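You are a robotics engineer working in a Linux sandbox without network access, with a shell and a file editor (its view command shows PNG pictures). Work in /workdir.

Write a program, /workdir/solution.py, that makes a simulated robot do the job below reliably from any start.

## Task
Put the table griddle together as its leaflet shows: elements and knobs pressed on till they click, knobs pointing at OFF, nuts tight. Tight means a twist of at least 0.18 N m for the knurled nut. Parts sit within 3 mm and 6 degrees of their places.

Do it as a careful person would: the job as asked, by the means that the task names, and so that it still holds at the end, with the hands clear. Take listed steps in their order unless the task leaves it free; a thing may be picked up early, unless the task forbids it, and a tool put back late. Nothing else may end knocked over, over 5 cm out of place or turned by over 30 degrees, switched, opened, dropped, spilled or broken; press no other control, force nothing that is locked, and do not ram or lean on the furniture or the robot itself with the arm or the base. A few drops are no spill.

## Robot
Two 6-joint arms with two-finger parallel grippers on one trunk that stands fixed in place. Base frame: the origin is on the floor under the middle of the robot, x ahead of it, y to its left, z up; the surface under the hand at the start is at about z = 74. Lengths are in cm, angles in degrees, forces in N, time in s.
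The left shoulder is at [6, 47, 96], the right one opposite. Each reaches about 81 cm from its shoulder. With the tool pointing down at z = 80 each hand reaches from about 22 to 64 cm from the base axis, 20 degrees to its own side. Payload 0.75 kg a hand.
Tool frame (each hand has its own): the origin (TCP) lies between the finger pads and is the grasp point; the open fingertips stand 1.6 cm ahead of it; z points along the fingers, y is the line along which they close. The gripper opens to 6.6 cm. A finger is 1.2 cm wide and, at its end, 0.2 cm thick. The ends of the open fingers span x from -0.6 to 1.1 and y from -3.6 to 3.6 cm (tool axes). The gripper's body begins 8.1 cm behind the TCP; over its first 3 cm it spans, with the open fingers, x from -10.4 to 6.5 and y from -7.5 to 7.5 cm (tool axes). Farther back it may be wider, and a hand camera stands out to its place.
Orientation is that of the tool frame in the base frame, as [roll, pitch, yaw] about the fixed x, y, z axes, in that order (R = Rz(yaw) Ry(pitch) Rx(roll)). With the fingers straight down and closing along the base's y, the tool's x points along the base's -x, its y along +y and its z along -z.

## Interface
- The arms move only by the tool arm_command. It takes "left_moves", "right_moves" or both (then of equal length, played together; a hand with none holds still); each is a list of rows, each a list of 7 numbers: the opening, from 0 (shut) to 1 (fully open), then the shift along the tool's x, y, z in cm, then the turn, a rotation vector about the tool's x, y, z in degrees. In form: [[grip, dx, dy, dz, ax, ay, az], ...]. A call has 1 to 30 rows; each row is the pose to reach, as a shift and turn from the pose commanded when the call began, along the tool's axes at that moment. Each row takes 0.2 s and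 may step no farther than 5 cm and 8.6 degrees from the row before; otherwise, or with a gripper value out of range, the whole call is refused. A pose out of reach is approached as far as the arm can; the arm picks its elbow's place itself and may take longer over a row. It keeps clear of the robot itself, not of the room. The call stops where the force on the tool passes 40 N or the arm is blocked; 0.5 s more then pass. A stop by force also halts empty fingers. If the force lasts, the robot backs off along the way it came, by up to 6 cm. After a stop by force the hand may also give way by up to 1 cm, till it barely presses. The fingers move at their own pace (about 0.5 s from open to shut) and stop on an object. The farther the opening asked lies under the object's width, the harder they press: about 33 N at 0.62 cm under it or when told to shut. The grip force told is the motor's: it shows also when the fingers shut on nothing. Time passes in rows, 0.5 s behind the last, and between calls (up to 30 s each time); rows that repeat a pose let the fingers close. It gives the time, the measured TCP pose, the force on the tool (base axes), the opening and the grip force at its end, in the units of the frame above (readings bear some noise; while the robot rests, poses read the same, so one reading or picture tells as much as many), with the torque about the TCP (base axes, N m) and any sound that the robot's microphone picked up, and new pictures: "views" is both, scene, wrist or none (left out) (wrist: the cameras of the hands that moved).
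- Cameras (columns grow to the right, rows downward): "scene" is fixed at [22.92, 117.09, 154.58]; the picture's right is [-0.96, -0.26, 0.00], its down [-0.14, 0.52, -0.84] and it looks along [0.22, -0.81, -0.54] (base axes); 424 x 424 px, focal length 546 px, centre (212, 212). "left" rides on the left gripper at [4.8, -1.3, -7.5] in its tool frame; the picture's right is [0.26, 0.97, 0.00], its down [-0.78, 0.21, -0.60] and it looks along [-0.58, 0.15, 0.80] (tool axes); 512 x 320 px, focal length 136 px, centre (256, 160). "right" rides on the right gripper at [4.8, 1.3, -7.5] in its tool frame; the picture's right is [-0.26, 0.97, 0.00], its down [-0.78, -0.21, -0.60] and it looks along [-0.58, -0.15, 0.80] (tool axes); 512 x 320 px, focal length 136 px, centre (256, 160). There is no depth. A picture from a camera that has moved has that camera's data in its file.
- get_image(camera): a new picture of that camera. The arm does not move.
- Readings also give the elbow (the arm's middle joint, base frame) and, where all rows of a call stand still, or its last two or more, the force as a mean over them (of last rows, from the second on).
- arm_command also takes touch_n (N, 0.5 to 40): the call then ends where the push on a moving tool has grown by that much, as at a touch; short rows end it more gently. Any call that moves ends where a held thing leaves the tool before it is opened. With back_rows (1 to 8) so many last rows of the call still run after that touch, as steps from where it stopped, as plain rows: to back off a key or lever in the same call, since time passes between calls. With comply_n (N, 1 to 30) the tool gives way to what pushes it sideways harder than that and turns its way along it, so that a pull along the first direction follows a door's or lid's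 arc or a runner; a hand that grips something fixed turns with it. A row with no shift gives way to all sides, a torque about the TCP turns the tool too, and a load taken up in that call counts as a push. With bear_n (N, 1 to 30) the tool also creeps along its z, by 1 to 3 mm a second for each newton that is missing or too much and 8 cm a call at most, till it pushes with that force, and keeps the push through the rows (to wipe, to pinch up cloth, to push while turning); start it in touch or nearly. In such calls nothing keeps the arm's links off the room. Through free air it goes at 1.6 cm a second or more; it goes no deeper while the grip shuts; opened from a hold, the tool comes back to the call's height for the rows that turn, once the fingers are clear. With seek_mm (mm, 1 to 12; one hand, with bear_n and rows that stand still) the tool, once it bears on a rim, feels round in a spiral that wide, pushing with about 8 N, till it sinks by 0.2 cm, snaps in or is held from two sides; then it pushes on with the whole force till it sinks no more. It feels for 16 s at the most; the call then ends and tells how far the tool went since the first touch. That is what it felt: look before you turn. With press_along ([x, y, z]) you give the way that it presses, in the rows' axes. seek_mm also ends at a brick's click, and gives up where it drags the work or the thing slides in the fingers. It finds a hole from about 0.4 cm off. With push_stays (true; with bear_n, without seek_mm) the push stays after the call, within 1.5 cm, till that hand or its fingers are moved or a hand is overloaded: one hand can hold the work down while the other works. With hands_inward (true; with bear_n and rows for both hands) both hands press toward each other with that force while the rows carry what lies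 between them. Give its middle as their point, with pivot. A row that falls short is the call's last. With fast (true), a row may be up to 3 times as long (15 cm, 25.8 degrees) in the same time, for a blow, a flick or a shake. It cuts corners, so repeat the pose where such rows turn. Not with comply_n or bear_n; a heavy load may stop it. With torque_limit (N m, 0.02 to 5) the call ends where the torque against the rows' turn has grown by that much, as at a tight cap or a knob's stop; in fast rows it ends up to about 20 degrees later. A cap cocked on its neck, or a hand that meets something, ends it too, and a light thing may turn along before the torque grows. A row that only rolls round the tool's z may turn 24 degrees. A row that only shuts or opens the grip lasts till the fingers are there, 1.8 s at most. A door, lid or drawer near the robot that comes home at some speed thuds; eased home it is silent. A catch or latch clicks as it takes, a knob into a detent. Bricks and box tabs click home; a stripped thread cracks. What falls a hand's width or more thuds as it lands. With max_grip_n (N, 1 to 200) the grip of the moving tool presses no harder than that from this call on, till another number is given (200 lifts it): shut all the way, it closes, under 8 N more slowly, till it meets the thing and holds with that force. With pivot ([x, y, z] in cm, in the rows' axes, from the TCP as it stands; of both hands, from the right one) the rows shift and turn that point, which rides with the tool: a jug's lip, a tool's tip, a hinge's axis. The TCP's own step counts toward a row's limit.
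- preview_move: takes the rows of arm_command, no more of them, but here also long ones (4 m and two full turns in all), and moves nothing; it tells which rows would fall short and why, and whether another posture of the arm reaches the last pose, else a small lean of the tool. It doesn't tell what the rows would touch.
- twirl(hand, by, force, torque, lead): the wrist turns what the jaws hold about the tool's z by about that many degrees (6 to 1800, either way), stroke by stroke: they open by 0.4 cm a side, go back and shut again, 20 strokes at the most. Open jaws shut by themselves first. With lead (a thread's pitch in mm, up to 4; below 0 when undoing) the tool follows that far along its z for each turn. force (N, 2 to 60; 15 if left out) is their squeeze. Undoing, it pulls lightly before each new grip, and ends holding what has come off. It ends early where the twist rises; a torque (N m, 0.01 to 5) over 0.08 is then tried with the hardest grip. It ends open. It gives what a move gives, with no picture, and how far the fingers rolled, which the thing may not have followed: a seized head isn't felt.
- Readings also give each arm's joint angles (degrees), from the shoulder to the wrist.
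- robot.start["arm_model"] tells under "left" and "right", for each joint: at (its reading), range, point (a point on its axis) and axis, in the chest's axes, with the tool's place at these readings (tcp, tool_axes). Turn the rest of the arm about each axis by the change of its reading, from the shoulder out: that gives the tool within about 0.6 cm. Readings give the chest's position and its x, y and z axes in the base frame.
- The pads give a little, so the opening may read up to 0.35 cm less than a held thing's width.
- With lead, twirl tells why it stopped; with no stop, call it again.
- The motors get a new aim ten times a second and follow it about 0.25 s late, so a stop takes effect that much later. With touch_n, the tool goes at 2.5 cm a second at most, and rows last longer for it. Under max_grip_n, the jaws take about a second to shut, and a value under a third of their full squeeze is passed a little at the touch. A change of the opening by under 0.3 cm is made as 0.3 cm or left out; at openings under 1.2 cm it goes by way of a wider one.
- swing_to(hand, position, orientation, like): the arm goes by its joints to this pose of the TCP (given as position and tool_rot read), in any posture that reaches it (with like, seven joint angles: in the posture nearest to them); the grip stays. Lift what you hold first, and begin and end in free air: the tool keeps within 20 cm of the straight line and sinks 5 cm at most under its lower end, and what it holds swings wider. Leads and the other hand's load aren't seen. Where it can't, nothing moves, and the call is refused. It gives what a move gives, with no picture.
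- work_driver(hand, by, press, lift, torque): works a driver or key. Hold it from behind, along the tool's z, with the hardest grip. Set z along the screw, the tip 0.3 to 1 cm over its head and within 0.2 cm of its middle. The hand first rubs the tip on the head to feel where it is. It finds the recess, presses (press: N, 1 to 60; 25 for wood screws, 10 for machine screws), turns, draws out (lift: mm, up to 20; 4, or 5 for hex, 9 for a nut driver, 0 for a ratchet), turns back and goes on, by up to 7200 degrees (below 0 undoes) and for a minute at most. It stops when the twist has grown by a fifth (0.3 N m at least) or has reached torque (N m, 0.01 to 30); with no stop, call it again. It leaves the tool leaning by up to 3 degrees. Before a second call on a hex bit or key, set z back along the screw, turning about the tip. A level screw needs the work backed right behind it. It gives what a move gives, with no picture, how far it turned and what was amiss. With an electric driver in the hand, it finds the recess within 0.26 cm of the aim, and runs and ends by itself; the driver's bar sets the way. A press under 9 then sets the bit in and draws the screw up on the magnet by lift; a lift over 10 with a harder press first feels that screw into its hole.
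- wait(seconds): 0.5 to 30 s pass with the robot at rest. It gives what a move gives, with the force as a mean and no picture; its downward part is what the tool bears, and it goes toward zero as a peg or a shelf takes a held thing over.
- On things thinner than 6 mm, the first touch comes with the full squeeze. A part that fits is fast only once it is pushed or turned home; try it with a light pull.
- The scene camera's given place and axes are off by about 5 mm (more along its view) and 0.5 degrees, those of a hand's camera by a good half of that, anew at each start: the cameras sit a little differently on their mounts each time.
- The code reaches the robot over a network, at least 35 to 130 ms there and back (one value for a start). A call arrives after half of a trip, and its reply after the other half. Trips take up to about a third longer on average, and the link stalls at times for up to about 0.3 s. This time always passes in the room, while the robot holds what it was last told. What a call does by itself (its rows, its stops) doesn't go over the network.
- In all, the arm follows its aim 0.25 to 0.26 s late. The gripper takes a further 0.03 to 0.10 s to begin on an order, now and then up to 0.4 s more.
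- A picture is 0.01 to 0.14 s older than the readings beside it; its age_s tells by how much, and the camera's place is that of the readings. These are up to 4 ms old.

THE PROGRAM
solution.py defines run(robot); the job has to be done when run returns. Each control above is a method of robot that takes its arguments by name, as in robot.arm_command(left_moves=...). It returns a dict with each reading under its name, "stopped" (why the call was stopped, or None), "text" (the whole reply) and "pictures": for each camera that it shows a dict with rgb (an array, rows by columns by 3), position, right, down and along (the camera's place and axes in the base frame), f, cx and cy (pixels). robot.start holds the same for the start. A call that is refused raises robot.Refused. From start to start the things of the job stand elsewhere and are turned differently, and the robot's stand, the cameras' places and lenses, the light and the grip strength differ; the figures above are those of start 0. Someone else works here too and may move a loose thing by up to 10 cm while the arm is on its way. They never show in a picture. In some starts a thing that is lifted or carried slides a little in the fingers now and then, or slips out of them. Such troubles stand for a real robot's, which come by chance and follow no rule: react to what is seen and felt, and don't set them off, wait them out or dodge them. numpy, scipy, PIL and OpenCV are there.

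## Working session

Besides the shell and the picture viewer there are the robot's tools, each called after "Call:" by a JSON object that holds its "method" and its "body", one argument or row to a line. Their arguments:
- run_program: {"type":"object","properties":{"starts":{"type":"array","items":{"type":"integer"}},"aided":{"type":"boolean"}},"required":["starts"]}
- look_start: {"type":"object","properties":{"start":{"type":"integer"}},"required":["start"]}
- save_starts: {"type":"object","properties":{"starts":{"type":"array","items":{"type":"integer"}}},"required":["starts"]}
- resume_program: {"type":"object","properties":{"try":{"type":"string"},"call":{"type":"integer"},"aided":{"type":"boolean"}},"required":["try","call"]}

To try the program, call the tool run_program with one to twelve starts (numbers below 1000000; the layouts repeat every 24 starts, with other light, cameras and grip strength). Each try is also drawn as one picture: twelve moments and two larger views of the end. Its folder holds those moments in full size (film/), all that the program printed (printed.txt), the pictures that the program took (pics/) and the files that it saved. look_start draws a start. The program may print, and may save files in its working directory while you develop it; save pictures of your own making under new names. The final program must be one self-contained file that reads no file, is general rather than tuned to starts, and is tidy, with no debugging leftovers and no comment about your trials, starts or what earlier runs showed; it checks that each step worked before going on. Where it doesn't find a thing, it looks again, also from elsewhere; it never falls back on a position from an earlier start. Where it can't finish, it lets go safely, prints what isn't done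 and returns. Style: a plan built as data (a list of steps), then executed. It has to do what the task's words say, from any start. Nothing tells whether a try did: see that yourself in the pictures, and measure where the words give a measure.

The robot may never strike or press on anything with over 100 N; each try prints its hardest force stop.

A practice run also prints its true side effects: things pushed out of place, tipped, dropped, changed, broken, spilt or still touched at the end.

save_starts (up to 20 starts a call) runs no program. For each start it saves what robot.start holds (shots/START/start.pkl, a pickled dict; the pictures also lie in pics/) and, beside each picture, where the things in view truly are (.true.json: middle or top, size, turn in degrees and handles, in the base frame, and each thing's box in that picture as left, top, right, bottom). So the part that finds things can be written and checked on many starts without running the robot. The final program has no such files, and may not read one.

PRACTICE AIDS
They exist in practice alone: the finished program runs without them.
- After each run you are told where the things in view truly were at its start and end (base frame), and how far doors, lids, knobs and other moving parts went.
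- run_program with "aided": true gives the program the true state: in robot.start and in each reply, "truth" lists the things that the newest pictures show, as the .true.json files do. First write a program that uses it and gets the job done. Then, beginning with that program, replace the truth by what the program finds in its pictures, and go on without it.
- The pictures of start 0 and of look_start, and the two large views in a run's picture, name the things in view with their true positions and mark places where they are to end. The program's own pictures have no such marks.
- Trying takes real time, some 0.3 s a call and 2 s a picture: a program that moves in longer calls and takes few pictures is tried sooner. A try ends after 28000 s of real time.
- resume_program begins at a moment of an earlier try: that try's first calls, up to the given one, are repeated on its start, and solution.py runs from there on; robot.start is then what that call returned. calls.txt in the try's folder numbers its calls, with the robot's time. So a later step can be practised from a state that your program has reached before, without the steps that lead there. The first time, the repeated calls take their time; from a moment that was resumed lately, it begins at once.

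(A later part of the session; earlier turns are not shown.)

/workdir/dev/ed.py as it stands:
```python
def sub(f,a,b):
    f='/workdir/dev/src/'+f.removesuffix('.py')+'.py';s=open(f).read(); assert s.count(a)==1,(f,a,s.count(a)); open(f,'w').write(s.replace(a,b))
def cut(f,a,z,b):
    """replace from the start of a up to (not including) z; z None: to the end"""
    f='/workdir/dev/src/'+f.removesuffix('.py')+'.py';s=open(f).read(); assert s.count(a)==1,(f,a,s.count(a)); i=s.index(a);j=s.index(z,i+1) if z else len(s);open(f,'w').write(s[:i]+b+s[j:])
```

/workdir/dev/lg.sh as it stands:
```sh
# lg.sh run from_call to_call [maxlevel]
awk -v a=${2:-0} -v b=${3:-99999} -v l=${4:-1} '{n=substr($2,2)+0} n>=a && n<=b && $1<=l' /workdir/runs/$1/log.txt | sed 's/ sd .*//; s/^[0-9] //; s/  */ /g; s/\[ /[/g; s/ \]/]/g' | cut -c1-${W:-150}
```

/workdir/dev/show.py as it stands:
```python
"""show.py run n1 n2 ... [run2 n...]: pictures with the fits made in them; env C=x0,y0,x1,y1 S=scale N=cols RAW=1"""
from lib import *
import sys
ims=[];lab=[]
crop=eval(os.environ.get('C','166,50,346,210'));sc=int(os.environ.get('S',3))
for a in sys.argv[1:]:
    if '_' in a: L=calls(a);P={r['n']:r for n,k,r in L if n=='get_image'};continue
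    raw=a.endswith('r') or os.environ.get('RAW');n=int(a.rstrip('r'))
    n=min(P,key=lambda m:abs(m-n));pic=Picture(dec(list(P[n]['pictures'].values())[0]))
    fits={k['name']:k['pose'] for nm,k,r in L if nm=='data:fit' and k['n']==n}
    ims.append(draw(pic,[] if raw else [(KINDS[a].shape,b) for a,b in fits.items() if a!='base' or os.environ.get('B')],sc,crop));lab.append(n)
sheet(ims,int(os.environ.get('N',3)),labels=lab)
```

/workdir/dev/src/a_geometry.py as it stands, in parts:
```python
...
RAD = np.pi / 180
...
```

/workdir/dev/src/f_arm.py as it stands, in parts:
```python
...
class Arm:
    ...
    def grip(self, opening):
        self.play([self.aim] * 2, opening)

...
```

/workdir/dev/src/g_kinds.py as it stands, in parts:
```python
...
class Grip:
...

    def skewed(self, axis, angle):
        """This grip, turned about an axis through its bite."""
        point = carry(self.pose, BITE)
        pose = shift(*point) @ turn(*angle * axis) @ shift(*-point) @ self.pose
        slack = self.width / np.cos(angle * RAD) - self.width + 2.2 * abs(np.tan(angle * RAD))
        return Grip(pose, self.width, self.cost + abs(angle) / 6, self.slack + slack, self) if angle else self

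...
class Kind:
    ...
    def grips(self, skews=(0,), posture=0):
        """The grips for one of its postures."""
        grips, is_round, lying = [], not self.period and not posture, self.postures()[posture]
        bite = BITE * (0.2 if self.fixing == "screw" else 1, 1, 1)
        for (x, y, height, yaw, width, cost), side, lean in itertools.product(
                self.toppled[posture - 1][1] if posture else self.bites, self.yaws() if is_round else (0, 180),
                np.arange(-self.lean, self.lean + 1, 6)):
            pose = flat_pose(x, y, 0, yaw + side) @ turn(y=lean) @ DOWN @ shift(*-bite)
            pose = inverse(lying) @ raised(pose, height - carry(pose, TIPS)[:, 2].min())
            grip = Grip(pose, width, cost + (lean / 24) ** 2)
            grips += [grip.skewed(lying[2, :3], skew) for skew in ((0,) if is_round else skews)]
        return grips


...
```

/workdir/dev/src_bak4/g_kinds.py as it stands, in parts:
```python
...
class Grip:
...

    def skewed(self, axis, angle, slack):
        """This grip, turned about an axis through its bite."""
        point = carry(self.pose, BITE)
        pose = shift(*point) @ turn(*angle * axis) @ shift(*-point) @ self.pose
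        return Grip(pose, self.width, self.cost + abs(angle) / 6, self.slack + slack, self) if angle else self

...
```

Call:
{"method": "run_program", "body": {
  "starts": [76,80,84,85,87,88,90,91]
}}

```text
start 76: the program ran to its end; ended at 123 s after 72 calls; force stops 0; side effects: none; picture: runs/039_start76/film.png
truly, at the start (base frame, cm): griddle base middle [51.2, 10.8, 77.5], turned -92.0 degrees; long splash guard middle [42.8, -27.4, 77.7], turned 2.0 degrees; grease cup middle [28.5, -7.8, 75.4], turned 161.0 degrees; ceramic rest middle [66.3, -23.8, 74.6], turned 3.0 degrees; ribbed plate middle [33.8, 37.5, 75.3], turned -85.0 degrees; lock pin middle [36.6, -9.3, 75.5], turned -134.0 degrees; side handle middle [31.5, 49.1, 74.7], turned -89.0 degrees; short splash guard middle [35.2, -30.9, 77.7], turned 2.0 degrees; ceramic rest middle [61.1, -17.6, 74.6], turned -120.0 degrees; flat plate middle [51.1, 37.0, 75.3], turned -95.0 degrees; lock pin middle [31.1, 12.1, 75.5], turned -84.0 degrees; side handle middle [43.2, 49.7, 74.7], turned -90.0 degrees; short splash guard middle [50.6, -30.3, 77.7], turned 2.0 degrees; heating element middle [32.8, -18.5, 74.7], turned -99.0 degrees; knurled nut middle [61.4, 47.4, 74.6], turned 16.0 degrees; heating element middle [50.6, -17.4, 74.7], turned -80.0 degrees
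truly, at the end (base frame, cm): griddle base middle [51.2, 10.8, 77.5], turned -92.0 degrees; long splash guard middle [42.8, -27.4, 77.7], turned 2.0 degrees; grease cup middle [28.5, -7.8, 75.4], turned 161.0 degrees; ceramic rest middle [66.3, -23.8, 74.6], turned 3.0 degrees; ribbed plate middle [33.8, 37.5, 75.3], turned -85.0 degrees; lock pin middle [36.6, -9.3, 75.5], turned -134.0 degrees; side handle middle [31.5, 49.1, 74.7], turned -89.0 degrees; short splash guard middle [35.2, -30.9, 77.7], turned 2.0 degrees; ceramic rest middle [61.1, -17.6, 74.6], turned -120.0 degrees; flat plate middle [51.1, 37.0, 75.3], turned -95.0 degrees; lock pin middle [31.1, 12.1, 75.5], turned -84.0 degrees; side handle middle [43.2, 49.7, 74.7], turned -90.0 degrees; short splash guard middle [50.6, -30.3, 77.7], turned 2.0 degrees; heating element middle [32.8, -18.5, 74.7], turned -99.0 degrees; knurled nut middle [61.4, 47.4, 74.6], turned 16.0 degrees; heating element middle [50.6, -17.4, 74.7], turned -80.0 degrees
Stopped, because Grip.skewed() takes 3 positional arguments but 4 were given. Not done: draw the base within reach; fit a ceramic rest; fit a ceramic rest; fit a heating element; draw the base within reach; fit a heating element; draw the base within reach; fit a ribbed plate; fit a flat plate; fit a lock pin; fit a lock pin; fit a side handle; fit a side handle; fit a knurled nut; fit a knurled nut; fit a short guard; fit a short guard; fit a long guard; fit a grease cup; fit a knob; fit a knob; fit a knob; push the base back; put the pin block back

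start 80: the program ran to its end; ended at 1787 s after 984 calls; force stops 0; side effects: none; picture: runs/039_start80/film.png
truly, at the start (base frame, cm): griddle base middle [56.9, -6.4, 77.5], turned -98.0 degrees; long splash guard middle [52.6, -41.2, 77.7], turned 1.0 degrees; grease cup middle [35.5, -21.7, 75.4], turned -104.0 degrees; ceramic rest middle [75.1, -39.2, 74.6], turned -40.0 degrees; ribbed plate middle [39.2, 21.9, 75.3], turned -99.0 degrees; lock pin middle [36.0, -6.6, 75.5], turned -161.0 degrees; side handle middle [35.7, 34.6, 74.7], turned -103.0 degrees; short splash guard middle [45.0, -44.6, 77.7], turned 1.0 degrees; ceramic rest middle [67.8, -32.9, 74.6], turned 19.0 degrees; flat plate middle [55.2, 21.1, 75.3], turned -99.0 degrees; lock pin middle [41.4, -20.4, 75.5], turned -35.0 degrees; side handle middle [52.8, 34.7, 74.7], turned -80.0 degrees; short splash guard middle [60.3, -44.2, 77.7], turned 1.0 degrees; heating element middle [38.0, -31.7, 74.7], turned 85.0 degrees; knurled nut middle [66.2, 23.2, 74.6], turned 63.0 degrees; heating element middle [51.7, -32.3, 74.7], turned -79.0 degrees
truly, at the end (base frame, cm): griddle base middle [56.1, -6.4, 77.5], turned -92.0 degrees; long splash guard middle [65.4, -6.8, 81.5], turned 88.0 degrees; grease cup middle [48.6, -16.1, 79.8], turned -92.0 degrees; ribbed plate middle [58.3, -0.2, 80.5], turned -92.0 degrees; lock pin middle [63.4, -13.0, 79.7], turned -132.0 degrees; side handle middle [58.8, 9.5, 79.1], turned -91.0 degrees; short splash guard middle [58.6, 6.7, 81.5], turned 178.0 degrees; flat plate middle [57.9, -12.8, 80.5], turned -92.0 degrees; lock pin middle [63.8, -0.5, 79.7], turned -30.0 degrees; short splash guard middle [57.6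, -20.0, 81.5], turned -2.0 degrees; knurled nut middle [58.8, 9.5, 80.4], turned 71.0 degrees; control knob middle [48.7, -2.4, 81.2], turned -92.0 degrees; control knob middle [49.0, 3.4, 81.2], turned -93.0 degrees; control knob middle [48.5, -8.2, 81.2], turned -92.0 degrees; bun top middle [36.5, -53.6, 75.6], turned 90.0 degrees; bun base middle [36.5, -62.0, 75.2], turned 90.0 degrees

start 84: the program ran to its end; ended at 1926 s after 1047 calls; force stops 0; side effects: none; picture: runs/039_start84/film.png
truly, at the start (base frame, cm): griddle base middle [51.5, -0.3, 77.5], turned -92.0 degrees; long splash guard middle [47.1, -35.6, 77.7], turned -5.0 degrees; grease cup middle [28.8, -15.0, 75.4], turned 20.0 degrees; ceramic rest middle [70.3, -30.0, 74.6], turned -112.0 degrees; ribbed plate middle [33.8, 27.3, 75.3], turned -96.0 degrees; lock pin middle [37.3, -15.4, 75.5], turned -166.0 degrees; side handle middle [32.6, 38.3, 74.7], turned -90.0 degrees; short splash guard middle [39.2, -38.2, 77.7], turned -5.0 degrees; ceramic rest middle [37.0, -3.3, 74.6], turned 73.0 degrees; flat plate middle [49.6, 27.7, 75.3], turned -87.0 degrees; lock pin middle [31.4, 8.6, 75.5], turned 84.0 degrees; side handle middle [49.6, 38.8, 74.7], turned -78.0 degrees; short splash guard middle [54.5, -39.5, 77.7], turned -5.0 degrees; heating element middle [30.0, -24.4, 74.7], turned -87.0 degrees; knurled nut middle [69.2, 31.9, 74.6], turned 131.0 degrees; heating element middle [52.9, -25.6, 74.7], turned -96.0 degrees
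truly, at the end (base frame, cm): griddle base middle [51.2, 0.1, 77.5], turned -85.0 degrees; long splash guard middle [60.1, 0.9, 81.5], turned 95.0 degrees; grease cup middle [44.9, -10.4, 79.8], turned -85.0 degrees; ribbed plate middle [52.6, 6.6, 80.5], turned -85.0 degrees; lock pin middle [59.2, -5.6, 79.7], turned -170.0 degrees; side handle middle [51.8, 16.3, 79.1], turned -84.0 degrees; short splash guard middle [52.1, 13.5, 81.5], turned -175.0 degrees; flat plate middle [53.7, -5.9, 80.5], turned -85.0 degrees; lock pin middle [58.1, 7.0, 79.7], turned 123.0 degrees; side handle middle [54.5, -15.7, 79.1], turned -85.0 degrees; short splash guard middle [54.3, -12.8, 81.5], turned 5.0 degrees; knurled nut middle [51.8, 16.3, 80.4], turned 161.0 degrees; control knob middle [42.8, 9.0, 81.2], turned -85.0 degrees; control knob middle [43.3, 3.2, 81.2], turned -84.0 degrees; control knob middle [43.8, -2.6, 81.2], turned -84.0 degrees; bun top middle [31.6, -48.6, 75.6], turned 90.0 degrees
Trying again: one end of the short guard rests on the rim

start 85: the program ran to its end; ended at 1825 s after 965 calls; force stops 0; side effects: none; picture: runs/039_start85/film.png
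truly, at the start (base frame, cm): griddle base middle [54.0, 0.5, 77.5], turned -91.0 degrees; long splash guard middle [53.1, -36.1, 77.7], turned -9.0 degrees; grease cup middle [36.7, -11.5, 75.4], turned 98.0 degrees; ceramic rest middle [54.2, -27.1, 74.6], turned -93.0 degrees; ribbed plate middle [34.4, 26.5, 75.3], turned -83.0 degrees; lock pin middle [56.4, -20.3, 75.5], turned -81.0 degrees; side handle middle [36.9, 37.9, 74.7], turned -89.0 degrees; short splash guard middle [45.0, -38.1, 77.7], turned -9.0 degrees; ceramic rest middle [61.7, -26.0, 74.6], turned -133.0 degrees; flat plate middle [50.2, 26.5, 75.3], turned -87.0 degrees; lock pin middle [27.1, -18.7, 75.5], turned 94.0 degrees; side handle middle [68.9, 37.6, 74.7], turned -30.0 degrees; short splash guard middle [60.2, -40.4, 77.7], turned -9.0 degrees; heating element middle [30.8, -29.0, 74.7], turned -92.0 degrees; knurled nut middle [65.2, 27.7, 74.6], turned 75.0 degrees; heating element middle [46.7, -26.2, 74.7], turned -91.0 degrees
truly, at the end (base frame, cm): griddle base middle [53.4, 0.2, 77.5], turned -84.0 degrees; long splash guard middle [62.6, 1.1, 81.5], turned 96.0 degrees; grease cup middle [47.3, -10.3, 79.8], turned 96.0 degrees; ribbed plate middle [54.7, 6.7, 80.5], turned -84.0 degrees; lock pin middle [60.2, 7.2, 79.7], turned -65.0 degrees; side handle middle [53.8, 16.4, 79.1], turned -85.0 degrees; short splash guard middle [54.1, 13.6, 81.5], turned -174.0 degrees; flat plate middle [56.0, -5.8, 80.5], turned -84.0 degrees; side handle middle [57.0, -15.5, 79.1], turned 96.0 degrees; short splash guard middle [56.7, -13.0, 81.5], turned 6.0 degrees; knurled nut middle [53.9, 16.4, 80.4], turned 15.0 degrees; knurled nut middle [57.0, -15.5, 80.4], turned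 -11.0 degrees; control knob middle [46.1, -2.6, 81.2], turned -84.0 degrees; control knob middle [45.5, 3.2, 81.2], turned -84.0 degrees; control knob middle [45.0, 9.0, 81.2], turned -84.0 degrees; bun top middle [31.5, -48.6, 75.6], turned 90.0 degrees
Trying again: the knob is not seen where it should be

start 87: the program ran to its end; ended at 1811 s after 934 calls; force stops 0; side effects: none; picture: runs/039_start87/film.png
truly, at the start (base frame, cm): griddle base middle [56.2, -4.3, 77.5], turned -93.0 degrees; long splash guard middle [54.4, -41.1, 77.7], turned 1.0 degrees; grease cup middle [37.4, -23.1, 75.4], turned 26.0 degrees; ceramic rest middle [62.9, -28.9, 74.6], turned 0.0 degrees; ribbed plate middle [37.9, 22.3, 75.3], turned -91.0 degrees; lock pin middle [40.6, -13.2, 75.5], turned -161.0 degrees; side handle middle [38.4, 35.8, 74.7], turned -90.0 degrees; short splash guard middle [46.7, -44.4, 77.7], turned 1.0 degrees; ceramic rest middle [74.6, -32.8, 74.6], turned 34.0 degrees; flat plate middle [52.3, 22.4, 75.3], turned 1.0 degrees; side handle middle [57.8, 33.6, 74.7], turned -100.0 degrees; short splash guard middle [62.1, -44.3, 77.7], turned 1.0 degrees; heating element middle [38.2, -32.9, 74.7], turned -83.0 degrees; knurled nut middle [69.5, 32.3, 74.6], turned 121.0 degrees; heating element middle [52.0, -31.7, 74.7], turned 94.0 degrees; knurled nut middle [68.7, 22.0, 74.6], turned -174.0 degrees
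truly, at the end (base frame, cm): griddle base middle [55.8, -4.7, 77.5], turned -84.0 degrees; long splash guard middle [65.0, -3.8, 81.5], turned 96.0 degrees; grease cup middle [49.7, -15.3, 79.8], turned -84.0 degrees; ribbed plate middle [57.0, 1.7, 80.5], turned -84.0 degrees; lock pin middle [62.5, 2.3, 79.7], turned 177.0 degrees; side handle middle [56.1, 11.3, 79.1], turned -84.0 degrees; short splash guard middle [56.3, 8.7, 81.5], turned -174.0 degrees; flat plate middle [58.4, -10.8, 80.5], turned -84.0 degrees; lock pin middle [63.8, -10.2, 79.7], turned 177.0 degrees; short splash guard middle [59.1, -17.6, 81.5], turned 6.0 degrees; knurled nut middle [56.1, 11.4, 80.4], turned 8.0 degrees; control knob middle [47.2, 3.9, 81.2], turned -84.0 degrees; control knob middle [47.9, -1.8, 81.2], turned -84.0 degrees; control knob middle [48.5, -7.6, 81.2], turned -84.0 degrees; bun top middle [36.5, -53.6, 75.6], turned 90.0 degrees; bun top middle [44.8, -53.6, 75.6], turned 140.0 degrees

start 88: the program ran to its end; ended at 1840 s after 961 calls; force stops 0; side effects: none; picture: runs/039_start88/film.png
truly, at the start (base frame, cm): griddle base middle [54.6, -5.2, 77.5], turned -90.0 degrees; long splash guard middle [46.8, -41.0, 77.7], turned 2.0 degrees; grease cup middle [41.0, -18.2, 75.4], turned -87.0 degrees; ceramic rest middle [68.9, -21.6, 74.6], turned 98.0 degrees; ribbed plate middle [39.5, 22.0, 75.3], turned 104.0 degrees; lock pin middle [35.3, 9.5, 75.5], turned -38.0 degrees; side handle middle [37.0, 34.3, 74.7], turned -86.0 degrees; short splash guard middle [39.2, -44.5, 77.7], turned 2.0 degrees; ceramic rest middle [69.1, -31.2, 74.6], turned -166.0 degrees; flat plate middle [54.8, 22.0, 75.3], turned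 -89.0 degrees; lock pin middle [37.3, -4.1, 75.5], turned -119.0 degrees; side handle middle [48.6, 33.4, 74.7], turned -92.0 degrees; short splash guard middle [54.6, -43.9, 77.7], turned 2.0 degrees; heating element middle [37.4, -29.7, 74.7], turned -83.0 degrees; knurled nut middle [62.0, 33.4, 74.6], turned 119.0 degrees; heating element middle [50.1, -30.1, 74.7], turned -164.0 degrees
truly, at the end (base frame, cm): griddle base middle [54.0, -5.0, 77.5], turned -88.0 degrees; long splash guard middle [63.3, -4.8, 81.5], turned 92.0 degrees; grease cup middle [47.2, -15.2, 79.8], turned -88.0 degrees; ribbed plate middle [55.8, 1.3, 80.5], turned -88.0 degrees; lock pin middle [61.3, 1.4, 79.7], turned -85.0 degrees; side handle middle [55.5, 11.1, 79.1], turned -88.0 degrees; short splash guard middle [55.6, 8.2, 81.5], turned -178.0 degrees; flat plate middle [56.2, -11.3, 80.5], turned -88.0 degrees; lock pin middle [61.7, -11.1, 79.7], turned -62.0 degrees; side handle middle [56.5, -21.0, 79.1], turned -88.0 degrees; short splash guard middle [56.4, -18.3, 81.5], turned 2.0 degrees; knurled nut middle [55.6, 11.0, 80.4], turned 40.0 degrees; control knob middle [46.5, -7.4, 81.2], turned -88.0 degrees; control knob middle [46.2, 4.2, 81.2], turned -89.0 degrees; control knob middle [46.4, -1.6, 81.2], turned -88.0 degrees; bun top middle [36.5, -53.6, 75.6], turned 90.0 degrees

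start 90: the program ran to its end; ended at 139 s after 75 calls; force stops 0; side effects: none; picture: runs/039_start90/film.png
truly, at the start (base frame, cm): griddle base middle [55.4, 1.0, 77.5], turned -91.0 degrees; long splash guard middle [45.4, -34.3, 77.7], turned 0.0 degrees; grease cup middle [39.4, 7.8, 75.4], turned -100.0 degrees; ceramic rest middle [68.1, -34.1, 74.6], turned -165.0 degrees; ribbed plate middle [39.4, 27.2, 75.3], turned -82.0 degrees; lock pin middle [28.8, 20.9, 75.5], turned -101.0 degrees; side handle middle [36.9, 38.3, 74.7], turned -83.0 degrees; short splash guard middle [37.7, -37.5, 77.7], turned 0.0 degrees; ceramic rest middle [67.0, -20.0, 74.6], turned -3.0 degrees; flat plate middle [54.8, 27.0, 75.3], turned -89.0 degrees; lock pin middle [37.6, -12.5, 75.5], turned 67.0 degrees; side handle middle [59.9, 38.4, 74.7], turned -89.0 degrees; short splash guard middle [53.1, -37.6, 77.7], turned 0.0 degrees; heating element middle [38.4, -23.1, 74.7], turned -83.0 degrees; knurled nut middle [69.7, 40.4, 74.6], turned -9.0 degrees; heating element middle [52.4, -24.2, 74.7], turned -77.0 degrees
truly, at the end (base frame, cm): griddle base middle [55.4, 1.0, 77.5], turned -91.0 degrees; long splash guard middle [45.4, -34.3, 77.7], turned 0.0 degrees; grease cup middle [39.4, 7.8, 75.4], turned -100.0 degrees; ceramic rest middle [68.1, -34.1, 74.6], turned -165.0 degrees; ribbed plate middle [39.4, 27.2, 75.3], turned -82.0 degrees; side handle middle [36.9, 38.3, 74.7], turned -83.0 degrees; short splash guard middle [37.7, -37.5, 77.7], turned 0.0 degrees; ceramic rest middle [67.0, -20.0, 74.6], turned -3.0 degrees; flat plate middle [54.8, 27.0, 75.3], turned -89.0 degrees; lock pin middle [37.6, -12.5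, 75.5], turned 67.0 degrees; side handle middle [59.9, 38.4, 74.7], turned -89.0 degrees; short splash guard middle [53.1, -37.6, 77.7], turned 0.0 degrees; heating element middle [38.4, -23.1, 74.7], turned -83.0 degrees; knurled nut middle [69.7, 40.4, 74.6], turned -9.0 degrees; heating element middle [52.4, -24.2, 74.7], turned -77.0 degrees; knurled nut middle [64.8, 30.8, 74.6], turned 92.0 degrees
Stopped, because Grip.skewed() takes 3 positional arguments but 4 were given. Not done: draw the base within reach; fit a ceramic rest; fit a ceramic rest; fit a heating element; draw the base within reach; fit a heating element; draw the base within reach; fit a ribbed plate; fit a flat plate; fit a lock pin; fit a lock pin; fit a side handle; fit a side handle; fit a knurled nut; fit a knurled nut; fit a short guard; fit a short guard; fit a long guard; fit a grease cup; fit a knob; fit a knob; fit a knob; push the base back; put the pin block back

start 91: the program ran to its end; ended at 674 s after 401 calls; force stops 0; side effects: tg pin block was pushed out of place; picture: runs/039_start91/film.png
truly, at the start (base frame, cm): griddle base middle [57.1, 5.5, 77.5], turned -92.0 degrees; long splash guard middle [50.4, -30.3, 77.7], turned 2.0 degrees; grease cup middle [33.2, -9.9, 75.4], turned -91.0 degrees; ceramic rest middle [66.6, -18.1, 74.6], turned -20.0 degrees; ribbed plate middle [39.7, 31.8, 75.3], turned -92.0 degrees; lock pin middle [30.3, 30.2, 75.5], turned 56.0 degrees; side handle middle [36.7, 44.1, 74.7], turned -113.0 degrees; short splash guard middle [42.8, -33.7, 77.7], turned 2.0 degrees; ceramic rest middle [58.6, -22.8, 74.6], turned 129.0 degrees; flat plate middle [55.6, 33.1, 75.3], turned -96.0 degrees; lock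 pin middle [41.0, -4.5, 75.5], turned -17.0 degrees; side handle middle [50.6, 44.3, 74.7], turned -92.0 degrees; short splash guard middle [58.2, -33.3, 77.7], turned 2.0 degrees; heating element middle [37.3, -20.1, 74.7], turned -93.0 degrees; knurled nut middle [61.2, 45.4, 74.6], turned 83.0 degrees; heating element middle [49.3, -20.3, 74.7], turned -91.0 degrees
truly, at the end (base frame, cm): griddle base middle [43.9, 2.9, 77.5], turned -61.0 degrees; long splash guard middle [50.4, -30.3, 77.7], turned 2.0 degrees; grease cup middle [67.7, 28.7, 75.4], turned -6.0 degrees; ribbed plate middle [39.7, 31.8, 75.3], turned -92.0 degrees; lock pin middle [30.3, 30.2, 75.5], turned 56.0 degrees; side handle middle [36.7, 44.1, 74.7], turned -113.0 degrees; short splash guard middle [42.8, -33.7, 77.7], turned 2.0 degrees; ceramic rest middle [39.5, 7.7, 76.8], turned -61.0 degrees; flat plate middle [55.6, 33.1, 75.3], turned -96.0 degrees; lock pin middle [32.4, -27.6, 75.5], turned -156.0 degrees; side handle middle [50.6, 44.3, 74.7], turned -92.0 degrees; short splash guard middle [58.2, -33.3, 77.7], turned 2.0 degrees; heating element middle [48.2, -2.0, 78.1], turned -61.0 degrees; knurled nut middle [61.2, 45.4, 74.6], turned 83.0 degrees; heating element middle [53.2, -21.6, 74.7], turned -110.0 degrees; knurled nut middle [72.4, 39.3, 74.6], turned 81.0 degrees
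Trying again: the grease cup is not seen where it should be
Stopped, because Grip.skewed() takes 3 positional arguments but 4 were given. Not done: fit a heating element; draw the base within reach; fit a ribbed plate; fit a flat plate; fit a lock pin; fit a lock pin; fit a side handle; fit a side handle; fit a knurled nut; fit a knurled nut; fit a short guard; fit a short guard; fit a long guard; fit a grease cup; fit a knob; fit a knob; fit a knob; push the base back; put the pin block back
```

```bash
cd /workdir/dev; cat src/i_planner.py; cat pt.sh; grep -H "CHECK ENDS\|CHECK.*plate" ../runs/039*/log.txt | sed 's/  */ /g; s/\[ /[/g; s/..\/runs\/039_start//; s/\/log.txt:0//' | cut -c1-150
```

```text
# --------------------------------------------------------------------------------------
# Choosing arms, grips and places. Costs are infinite where something can't be done.
# --------------------------------------------------------------------------------------

SKEWS = (0, -14, 14, -28, 28, -42, 42, -55, 55)
HOP_COST, SLIDE_COST = 5.0, 5.0


@dataclass
class Choice:
    """A way to take a thing: straight to its goal, or first to a spot on the way."""
    cost: float = np.inf
    arm: Arm = None
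    grip: Grip = None
    spot: np.ndarray = None


def reach_costs(arm, tools):
    farther = tools.copy()
    farther[..., :3, 3] += 0.4 * unit((tools[..., :3, 3] - SHOULDERS[arm.hand]) * LEVEL)
    joints = arm.joints_at(farther)
    margin = np.minimum(joint_margin(joints), arm.margin(raised(tools, 5)))
    margin[tools[..., 2, 2] > -0.55] = 0
    near = (margin > 0) & (tools[..., 0, 3] - 12 * tools[..., 0, 2] < 32)
    margin[near] = np.minimum(margin[near], 12 * (trunk_gap(arm.hand, joints[near]) - 0.9))
    cost = 4 * np.exp(-np.abs(margin) / 5) + (joints[..., 5] / 220) ** 2
    for pose in arm.mishaps:
        cost += 3 * (np.abs((tools - pose) * (5, 5, 5, 0.5)).max(axis=(-1, -2)) < 1)
    return np.where(margin > 0, cost, np.inf)


def crowding(relief, tools, opening, give):
    """How much the fingers are hemmed in. Give is how deep they may seem to reach into something."""
    inside, near, close = (relief.depth(tools, finger_points(opening), margin) for margin in (-0.25, 0.25, 1.0))
    blocked = (inside > give) | (relief.depth(tools, BODY_POINTS, 1.0) > -0.5)
    return np.where(blocked, np.inf, 4 * np.clip(near, 0, 2) + np.clip(close, 0, 2))


def grip_costs(arm, poses, grips, relief=None, seated=False):
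    """What each grip costs with the thing at each pose. At a seat, the fingers hardly open."""
    tools = np.asarray(poses)[:, None] @ np.array([grip.pose for grip in grips])
    costs = reach_costs(arm, tools)
    openings = np.array([grip.width + 0.2 if seated else grip.opening for grip in grips])
    for opening in set(openings) if relief else ():
        chosen = np.isfinite(costs) & (openings == opening)
        costs[chosen] += crowding(relief, tools[chosen], opening, 0.3 * seated) * (0.15 if seated else 1.0)
    return costs


class Goal:
    """Where a thing is to go, and what each arm's grips cost there."""

    def __init__(self, arms, kind, pose, relief, yaws=None):
        self.relief, self.options = relief, {}
        grips = [grip for grip in kind.grips() if kind.fixing != "screw" or grip.pose[2, 2] < -0.999]
        self.poses = np.array([raised(pose, kind.drop(grips[0].pose)) @ turn(z=yaw) for yaw in yaws or kind.yaws()])
        upright = len(grips)
        if kind.fixing != "screw":
            grips += [grip for posture in range(len(kind.toppled)) for grip in kind.grips(posture=posture + 1)]
        for arm in arms:
            costs = grip_costs(arm, self.poses, grips, relief, True).min(axis=0)
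            costs += [grip.cost for grip in grips]
            best = [k for rank, k in enumerate(np.argsort(costs))
                    if np.isfinite(costs[k]) and (rank < 40 or k >= upright)]
            if best:
                self.options[arm] = [grips[k] for k in best], costs[best]

    def from_poses(self, poses, relief):
        """The best choice for taking the thing here from each of some poses."""
        choices = [Choice()] * len(poses)
        for arm, (grips, there) in self.options.items():
            for k, costs in enumerate(grip_costs(arm, poses, grips, relief) + there):
                if costs.min() < choices[k].cost:
                    choices[k] = Choice(costs.min(), arm, grips[costs.argmin()])
        return choices


def free_spots(world, thing, relief, posture):
    """Poses at which a thing can be set down: on the table, or on the flat plate once it is in."""
    rng = np.random.default_rng(0)
    outline = carry(posture, thing.kind.shape.samples[::2, :3]) * LEVEL
    spots = np.array([flat_pose(x, y, TABLE, rng.uniform(0, 360))
                      for x in np.arange(23, 72, 1.2) for y in np.arange(-56, 56, 1.2)])
    spots = spots[world.in_work_area(carry(spots, outline), 1.8).all(axis=1)
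                  & (relief.depth(spots, outline, 2.25) < 0.05)]
    flat, ribbed = (world.named(name)[0] for name in ("flat plate", "ribbed plate"))
    if flat.seat is not None:
        upper = np.array([flat.pose @ flat_pose(x, y, DECK - LEDGE, rng.uniform(0, 360))
                          for x in np.arange(-5, 5.1, 0.25) for y in np.arange(-3, 4.1, 0.7)])
        spots = np.concatenate([spots, upper[~ribbed.covers(carry(upper, outline), 0).any(axis=1)
                                             & (relief.depth(upper, outline, 1.0) < 0.5)]])
    return spots @ posture


def cramped_grips(thing):
    """Grips for a thing that has come to lie where room is short: narrow, shallow, or across its slant."""
    grips = [Grip(shift(*higher * thing.pose[2, :3]) @ grip.pose, grip.width, grip.cost + 8 + 10 * higher, TIGHT)
             for grip in thing.kind.grips(posture=thing.lie) for higher in (0, 0.25) if thing.home is not None]
    rolls = range(-36, 37, 12) if thing.posture is None else (0,)
    return [grip.skewed(np.cross(grip.pose[:3, 1], thing.kind.postures()[thing.lie][2, :3]), roll, abs(roll) / 80)
            for grip in grips for roll in rolls]


def choose_hop(arms, world, thing, goal, ghosts=()):
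    """The best way to set a thing down where it is easier to take on. Ghosts keep places free."""
    present = world.relief(thing)
    future = Relief([other for other in world.things if other is not thing] + list(ghosts))
    grips, best = thing.kind.grips(SKEWS, thing.lie) + cramped_grips(thing), Choice()
    places = np.concatenate([free_spots(world, thing, future, thing.kind.postures()[k]) for k in {0, thing.lie}])
    for arm in arms if grips else ():
        here = grip_costs(arm, [thing.pose], grips, present)[0] + [grip.cost for grip in grips]
        usable = [k for k in np.argsort(here) if here[k] < here.min() + 8]
        usable = usable[:10] + usable[10::len(usable) // 40 + 1]
        spots = places
        for relief in (None, future) if usable and len(spots) else ():
            onward = np.array([choice.cost for choice in goal.from_poses(spots, relief)])
            apart = np.linalg.norm(spots[:, :2, 3] - goal.poses[0, :2, 3], axis=1)
            way = np.linalg.norm(spots[:, :2, 3] - thing.pose[:2, 3], axis=1)
            onward = np.minimum(onward, 30 + 0.3 * apart) + 0.015 * (way + apart)
            costs = grip_costs(arm, spots, [grips[k].square() for k in usable], relief)
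            costs += here[usable] + onward[:, None]
            spot, grip = np.unravel_index(costs.argmin(), costs.shape)
            if relief and costs.min() + HOP_COST < best.cost:
                best = Choice(costs.min() + HOP_COST, arm, grips[usable[grip]], spots[spot])
            spots = spots[np.argsort(costs.min(axis=1))[:60]]
    return best


def slide_path(start, end, step=2.5):
    """Poses of the base on its way over the table; its ends move by a step at most."""
    swing, way = wrap(yaw_of(end) - yaw_of(start)), (end - start)[:2, 3]
    count = int((norm(way) + abs(swing) * RAD * 14) / step) + 1
    return [flat_pose(*(start[:2, 3] + part * way), start[2, 3], yaw_of(start) + part * swing)
            for part in np.linspace(0, 1, count + 1)[1:]]


def in_the_way(world, end):
    """The things that the base would hit, or leave no room to grip, on its way to a pose."""
    backs = np.array([inverse(pose) for pose in slide_path(world.base.pose, end, 4)])
    body = np.array([(14.1, 9.85, 0), (17.55, 4.75, MIDDLE)])
    found = []
    for thing in world.things[1:]:
        if thing.seat is not None or norm((thing.pose - end)[:2, 3]) > 42:
            continue
        checks = [(carry(backs @ thing.pose, thing.kind.shape.samples[::4, :3]), 1.2)]
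        for x, y, _, yaw, width, _ in thing.kind.bites[:1] if thing.home is None else ():
            fingers = np.outer((-0.5, 0.5), (0, width if thing.kind.period else 0, 0))
            checks.append((carry(backs[-1] @ thing.pose @ flat_pose(x, y, 0, yaw), fingers), 2.9))
        if any(((np.abs(points[..., :1]) < body[:, 0] + margin)
                & (np.abs(points[..., 1:2] - body[:, 2]) < body[:, 1] + margin)).any() for points, margin in checks):
            found.append(thing)
    return found


@cache
def stands(facing):
    """A grid of poses for the base, near the robot."""
    return np.array([flat_pose(x, y, TABLE, 90 * facing + yaw) for x in np.arange(33, 52, 1.2)
                     for y in np.arange(-12, 9, 1.5) for yaw in range(-30, 31, 5)])


@dataclass(eq=False)
class Seat:
    """Where a part belongs, in the base's frame."""
    name: str
    pose: np.ndarray

    @cache
    def grips(self):
        """The easy grips for which there is room at the seat."""
        kind, base = KINDS[self.name], Thing("base", shift(50, 0, TABLE))
        grips = [grip for grip in kind.grips() if grip.cost < (0.01 if kind.fixing == "screw" else 3.5)]
        tools = np.array([raised(base.pose @ self.pose @ grip.pose, kind.drop(grip.pose)) for grip in grips])
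        room = np.isfinite(crowding(Relief([base]), tools, grips[0].width + 0.2, 0.3))
        return list(itertools.compress(grips, room))[::1 if kind.period else 3]

    def reach(self, arm, poses):
        """What it costs an arm to get here, with the base at each of some poses."""
        return (grip_costs(arm, poses @ self.pose, self.grips()) + [grip.cost for grip in self.grips()]).min(axis=1)

    @cache
    def reach_at_stands(self, arm, facing):
        return self.reach(arm, stands(facing))

    def costs(self, arms, world, facing):
        """What it costs to bring a part here with the base where it is, and at each of the stands."""
        by_arm = []
        for arm in arms:
            away = min(norm((thing.pose[:3, 3] - SHOULDERS[arm.hand])[:2]) for thing in world.loose(self.name))
            by_arm.append(np.r_[self.reach(arm, world.base.pose[None]), self.reach_at_stands(arm, facing)]
                          + (away > 68) * KINDS[self.name].bulk * HOP_COST)
        return np.minimum(np.min(by_arm, axis=0), 200)


def work_poses(arms, world, stages):
    """Where the base could stand for the first stage, and where for the last: the best first, no two alike."""
    facing, corners = np.sign(world.base.pose[1, 0]), [(x, y, 0) for x in (-14.1, 14.1) for y in (-9.85, 9.85)]
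    poses = np.r_[[world.base.pose], stands(facing)]
    usable = np.r_[True, world.in_work_area(carry(poses[1:], corners), 0.5).all(axis=1)]
    poses = poses[usable]
    costs, *earlier = (sum(seat.costs(arms, world, facing)[usable] for seat in seats) for seats in stages[::-1])
    last = costs.argmin()
    for slides, more in enumerate(earlier, 1):
        costs = more + np.minimum(costs, costs.min() + SLIDE_COST * slides)
    costs[1:] += SLIDE_COST
    waiting, given = [(costs[0], 0, [])], []
    for k in 1 + np.argsort(costs[1:]):
        while waiting and waiting[0][0] <= costs[k]:
            cost, best, bulky = heapq.heappop(waiting)
            ends = carry(poses[best], corners)
            if not any(bulky == other and np.abs(ends - there).max() < 4 for there, other in given):
                given.append((ends, bulky))
                note(1, "work pose", poses[best][:2, 3], yaw_of(poses[best]), cost, costs[best], costs.min(), costs[0])  #D
                yield poses[best], poses[last if stages[1:] else best]
        things = in_the_way(world, poses[k])
        heapq.heappush(waiting, (costs[k] + sum(0.6 * thing.kind.bulk ** 2 for thing in things), k,
                                 [thing for thing in things if thing.kind.bulk > 2]))
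(timeout 1500 python plantest.py ${A:-24 1 2 3 4 5 6 7 16 42 43 44 45} > o1 2>&1 & timeout 1500 python plantest.py ${B:-11 8 9 10 12 13 14 15 17 46 47 48 49} > o2 2>&1; wait; cat o1 o2 | sed -E 's/ [a-z]+:[lr](0|6|12|18|24)(->\([^)]*\))?( |$)/ /g; s/ [a-z]+:[lr](0|6|12|18|24)(->\([^)]*\))?( |$)/ /g;s/ [a-z]+:[lr](0|6|12|18|24)(->\([^)]*\))?( |$)/ /g;s/ [a-z]+:[lr](0|6|12|18|24)(->\([^)]*\))?( |$)/ /g' | uniq -c | cut -c6-330)
80 [414 688s] CHECK ribbed plate seated 0.79 astray 0.81 share 0.9 [-0.13 -0.03 0.15] [-0.68 0.04 -0.02] True
80 [439 734s] CHECK flat plate seated 0.74 astray 0.75 share 0.92 [0.07 0.01 0.06] [-0.19 0.16 -0.22] True
80 [786 1419s] CHECK ENDS short guard left 0.87 0.69 [-0.06 0.03 -0. -1.94 0.02 -0.03]
80 [810 1472s] CHECK ENDS short guard right 0.87 0.68 [0.07 -0. -0.11 1.23 0.01 0.02]
84 [428 708s] CHECK ribbed plate seated 0.68 astray 0.68 share 0.87 [-0.09 0.02 0.08] [-0.71 0.12 0.13] True
84 [454 758s] CHECK flat plate seated 0.76 astray 0.8 share 0.86 [-0.31 -0.02 0.45] [1.16 0.55 0.12] False
84 [456 760s] CHECK flat plate seated 0.79 astray 0.79 share 0.72 [-0.03 -0.06 0.13] [-0.14 0.43 0.23] True
84 [793 1428s] CHECK ENDS short guard left 0.58 0.72 [-0.86 0.04 0.62 -0.86 6.78 -0.03]
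84 [796 1435s] CHECK ENDS short guard right 0.76 0.71 [-0.98 -0.01 0.48 0.74 6.87 0.02]
84 [824 1503s] CHECK ENDS short guard left 0.64 0.68 [-0. 0.05 -0.17 0.85 0.07 -0.04]
84 [849 1560s] CHECK ENDS short guard right 0.81 0.69 [0.06 0.02 -0.04 0.48 0.04 0.03]
84 [876 1626s] CHECK ENDS long guard right 0.75 0.68 [-0.03 -0. -0.17 -0.66 -0.15 -0.01]
85 [366 637s] CHECK ribbed plate seated 0.78 astray 0.79 share 0.87 [-0.11 -0.03 0.12] [-0.17 -0.31 0.02] True
85 [396 697s] CHECK flat plate seated 0.79 astray 0.79 share 0.84 [0. -0.02 0.09] [-0.13 0.12 -0.02] True
85 [731 1377s] CHECK ENDS short guard left 0.82 0.68 [0.01 0.04 -0.06 -0.39 0.06 -0.01]
85 [763 1465s] CHECK ENDS short guard right 0.88 0.69 [0.1 0.01 -0.17 1.43 -0.04 0. ]
85 [790 1525s] CHECK ENDS long guard left 0.72 0.71 [-0.73 -0.04 1.3 0.65 -0.27 0.03]
87 [359 628s] CHECK ribbed plate seated 0.8 astray 0.8 share 0.88 [-0.12 -0.03 0.07] [0.05 -0.2 -0.03] True
87 [382 670s] CHECK flat plate seated 0.77 astray 0.76 share 0.91 [0.08 0.03 0.01] [0.03 0.12 0.03] True
87 [733 1420s] CHECK ENDS short guard left 0.67 0.68 [0.07 0.05 -0.06 -0.38 0.06 -0.02]
87 [757 1476s] CHECK ENDS short guard right 0.85 0.68 [0.01 0.02 -0.1 -0.2 -0.13 0.01]
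88 [411 695s] CHECK ribbed plate seated 0.76 astray 0.78 share 0.87 [-0.1 -0.03 0.16] [-0.75 0.3 0.17] True
88 [435 739s] CHECK flat plate seated 0.8 astray 0.8 share 0.81 [0.04 -0.05 0.06] [0.09 0.23 0.03] True
88 [766 1460s] CHECK ENDS short guard left 0.87 0.68 [0.05 0.04 -0.04 -1.43 0.14 -0.01]
88 [790 1513s] CHECK ENDS short guard right 0.82 0.69 [0.08 0.01 -0.09 0.2 0.02 0.03]
88 [813 1565s] CHECK ENDS long guard right 0.69 0.69 [-0.32 -0. 0.91 0.04 -3.24 -0.01]
88 [816 1573s] CHECK ENDS long guard left 0.76 0.68 [-0.05 -0.01 -0.14 0.74 -0.1 -0.01]
```

```bash
cd /workdir/dev; cat > e.py <<'EOF'
from ed import *
sub('g_kinds','def skewed(self, axis, angle):','def skewed(self, axis, angle, slack):')
sub('g_kinds','''        slack = self.width / np.cos(angle * RAD) - self.width + 2.2 * abs(np.tan(angle * RAD))
''','')
sub('g_kinds','''            grips += [grip.skewed(lying[2, :3], skew) for skew in ((0,) if is_round else skews)]
''','''            for skew in (0,) if is_round else skews:
                slack = width / np.cos(skew * RAD) - width + 2.2 * abs(np.tan(skew * RAD))
                grips.append(grip.skewed(lying[2, :3], skew, slack))
''')
EOF
python e.py; for r in 80 87; do n=$(grep "CHECK long" ../runs/039_start$r/log.txt | tail -1 | sed 's/^0 \[\([0-9]*\) .*/\1/'); W=170 sh lg.sh 039_start$r $n $((n+7)) 2; done;  W=170 sh lg.sh 039_start84 770 824 1;  C=76,0,436,230 S=2 N=2 python show.py 039_start85 790 039_start88 813 816 039_start84 793
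```

```text
[831 1516s] measure base q 0.81 share 0.09 surprise 0.39 [0. -0.05 0.05 -0.41 -0.08 -0.1]
[831 1516s] CHECK long guard seated 0.57 astray 0.58 share 0.51 [0.01 0.02 -0.27] [-0.3 0.52 0.02] True
[833 1520s] measure base q 0.0 share 0.0 surprise 0.0 [-0. -0. -0. 0. 0. 0.]
[836 1528s] measure base q 0.0 share 0.0 surprise 0.0 [0. -0. 0. 0. 0. 0.]
[836 1528s] == step 19 cpu 84.83
[836 1528s] choose 0.05 [(0.2, 'right')]
[836 1528s] pick grease cup right [32.73 -41.71 74.] lean 6.0 skew None opening 6.5 [10.83 16.65 132.65 0.6 36.92 0.27]
[778 1522s] measure base q 0.82 share 0.13 surprise 0.25 [-0.02 0. 0.02 -0.15 -0.24 0.08]
[778 1522s] CHECK long guard seated 0.47 astray 0.52 share 0.53 [0.16 0.84 0.44] [-1.45 2.79 0.47] True
[780 1527s] measure base q 0.0 share 0.0 surprise 0.0 [-0. -0. -0. 0. 0. 0.]
[783 1535s] measure base q 0.0 share 0.0 surprise 0.0 [-0. -0. -0. 0. 0. 0.]
[783 1535s] == step 19 cpu 92.52
[783 1535s] choose 0.05 [(0.3, 'right')]
[783 1535s] pick grease cup right [33.76 -43.99 74.] lean 0.0 skew None opening 6.5 [5.51 14.86 135.88 1.57 27.22 49.01]
[773 1380s] gripped 0.2 of 0.27 [-0.03 -0.15 -0.09 -0.01 0.17 0.2]
[780 1400s] weave 0 [-0.96 0.03 0.96] [-0.7 -2.1 0.9]
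[781 1404s] slid 0 [1.13 0.07 0.7] [4.6 11.2 -3.3]
[782 1407s] slot 0 [0.22 -0.05 0.17] [-5.2 -9.7 4.3]
[784 1411s] slot end [0.11 0.05 0.14] [-0.5 -3. 10.]
[789 1416s] CHECK short guard seated 0.66 astray 0.82 share 0.69 [-0.58 0.08 0.41] [1.67 0.21 0.99] True
[793 1428s] CHECK ENDS short guard left 0.58 0.72 [-0.86 0.04 0.62 -0.86 6.78 -0.03]
[796 1435s] CHECK ENDS short guard right 0.76 0.71 [-0.98 -0.01 0.48 0.74 6.87 0.02]
[796 1435s] TROUBLE one end of the short guard rests on the rim
[796 1435s] choose 0.1 [(0.2, 'left')]
[796 1435s] pick short guard left [35.85 10.65 78.83] lean 0.0 skew None opening 1.57 [-52.77 28.46 91.1 4.32 57.77 -73.5]
[803 1449s] gripped 0.2 of 0.27 [-0.15 -0.07 -0.2 0.07 -0.21 0.1]
[807 1454s] SLID True 0.68 0.8 3.58 [-0.17 -0.11 -0.78 -0.07 -0.99 -0.04]
[809 1464s] weave 0 [-1.24 -0.08 1.85] [-2.8 3. 12.7]
[810 1468s] slid 0 [0.02 -0.06 1.48] [10.5 -6.4 -2.1]
[811 1471s] slot 0 [-0.11 0.14 0.44] [-3.7 5.1 13.8]
[813 1481s] weave 1 [-1.68 0.12 1.41] [-2.7 3.4 5.2]
[814 1485s] slid 1 [0.6 0.12 1.2] [-4.1 2.5 5.]
[815 1489s] slot 1 [0.23 0.22 0.41] [1.2 0.5 15.9]
[817 1493s] slot end [0.23 0.18 0.38] [0.7 -0.5 13.8]
[822 1499s] CHECK short guard seated 0.57 astray 0.58 share 0.7 [-0.22 -0.23 0.42] [0.83 -2.48 0.55] True
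[824 1503s] CHECK ENDS short guard left 0.64 0.68 [-0. 0.05 -0.17 0.85 0.07 -0.04]
[824 1503s] == step 17 cpu 92.34
[824 1503s] choose 0.02 [(0.0, 'right')]
[824 1503s] pick short guard right [54.92 -39.16 74.6] lean 0.0 skew None opening 1.57 [7.83 39.14 80.46 2.18 61.43 14.19]
```

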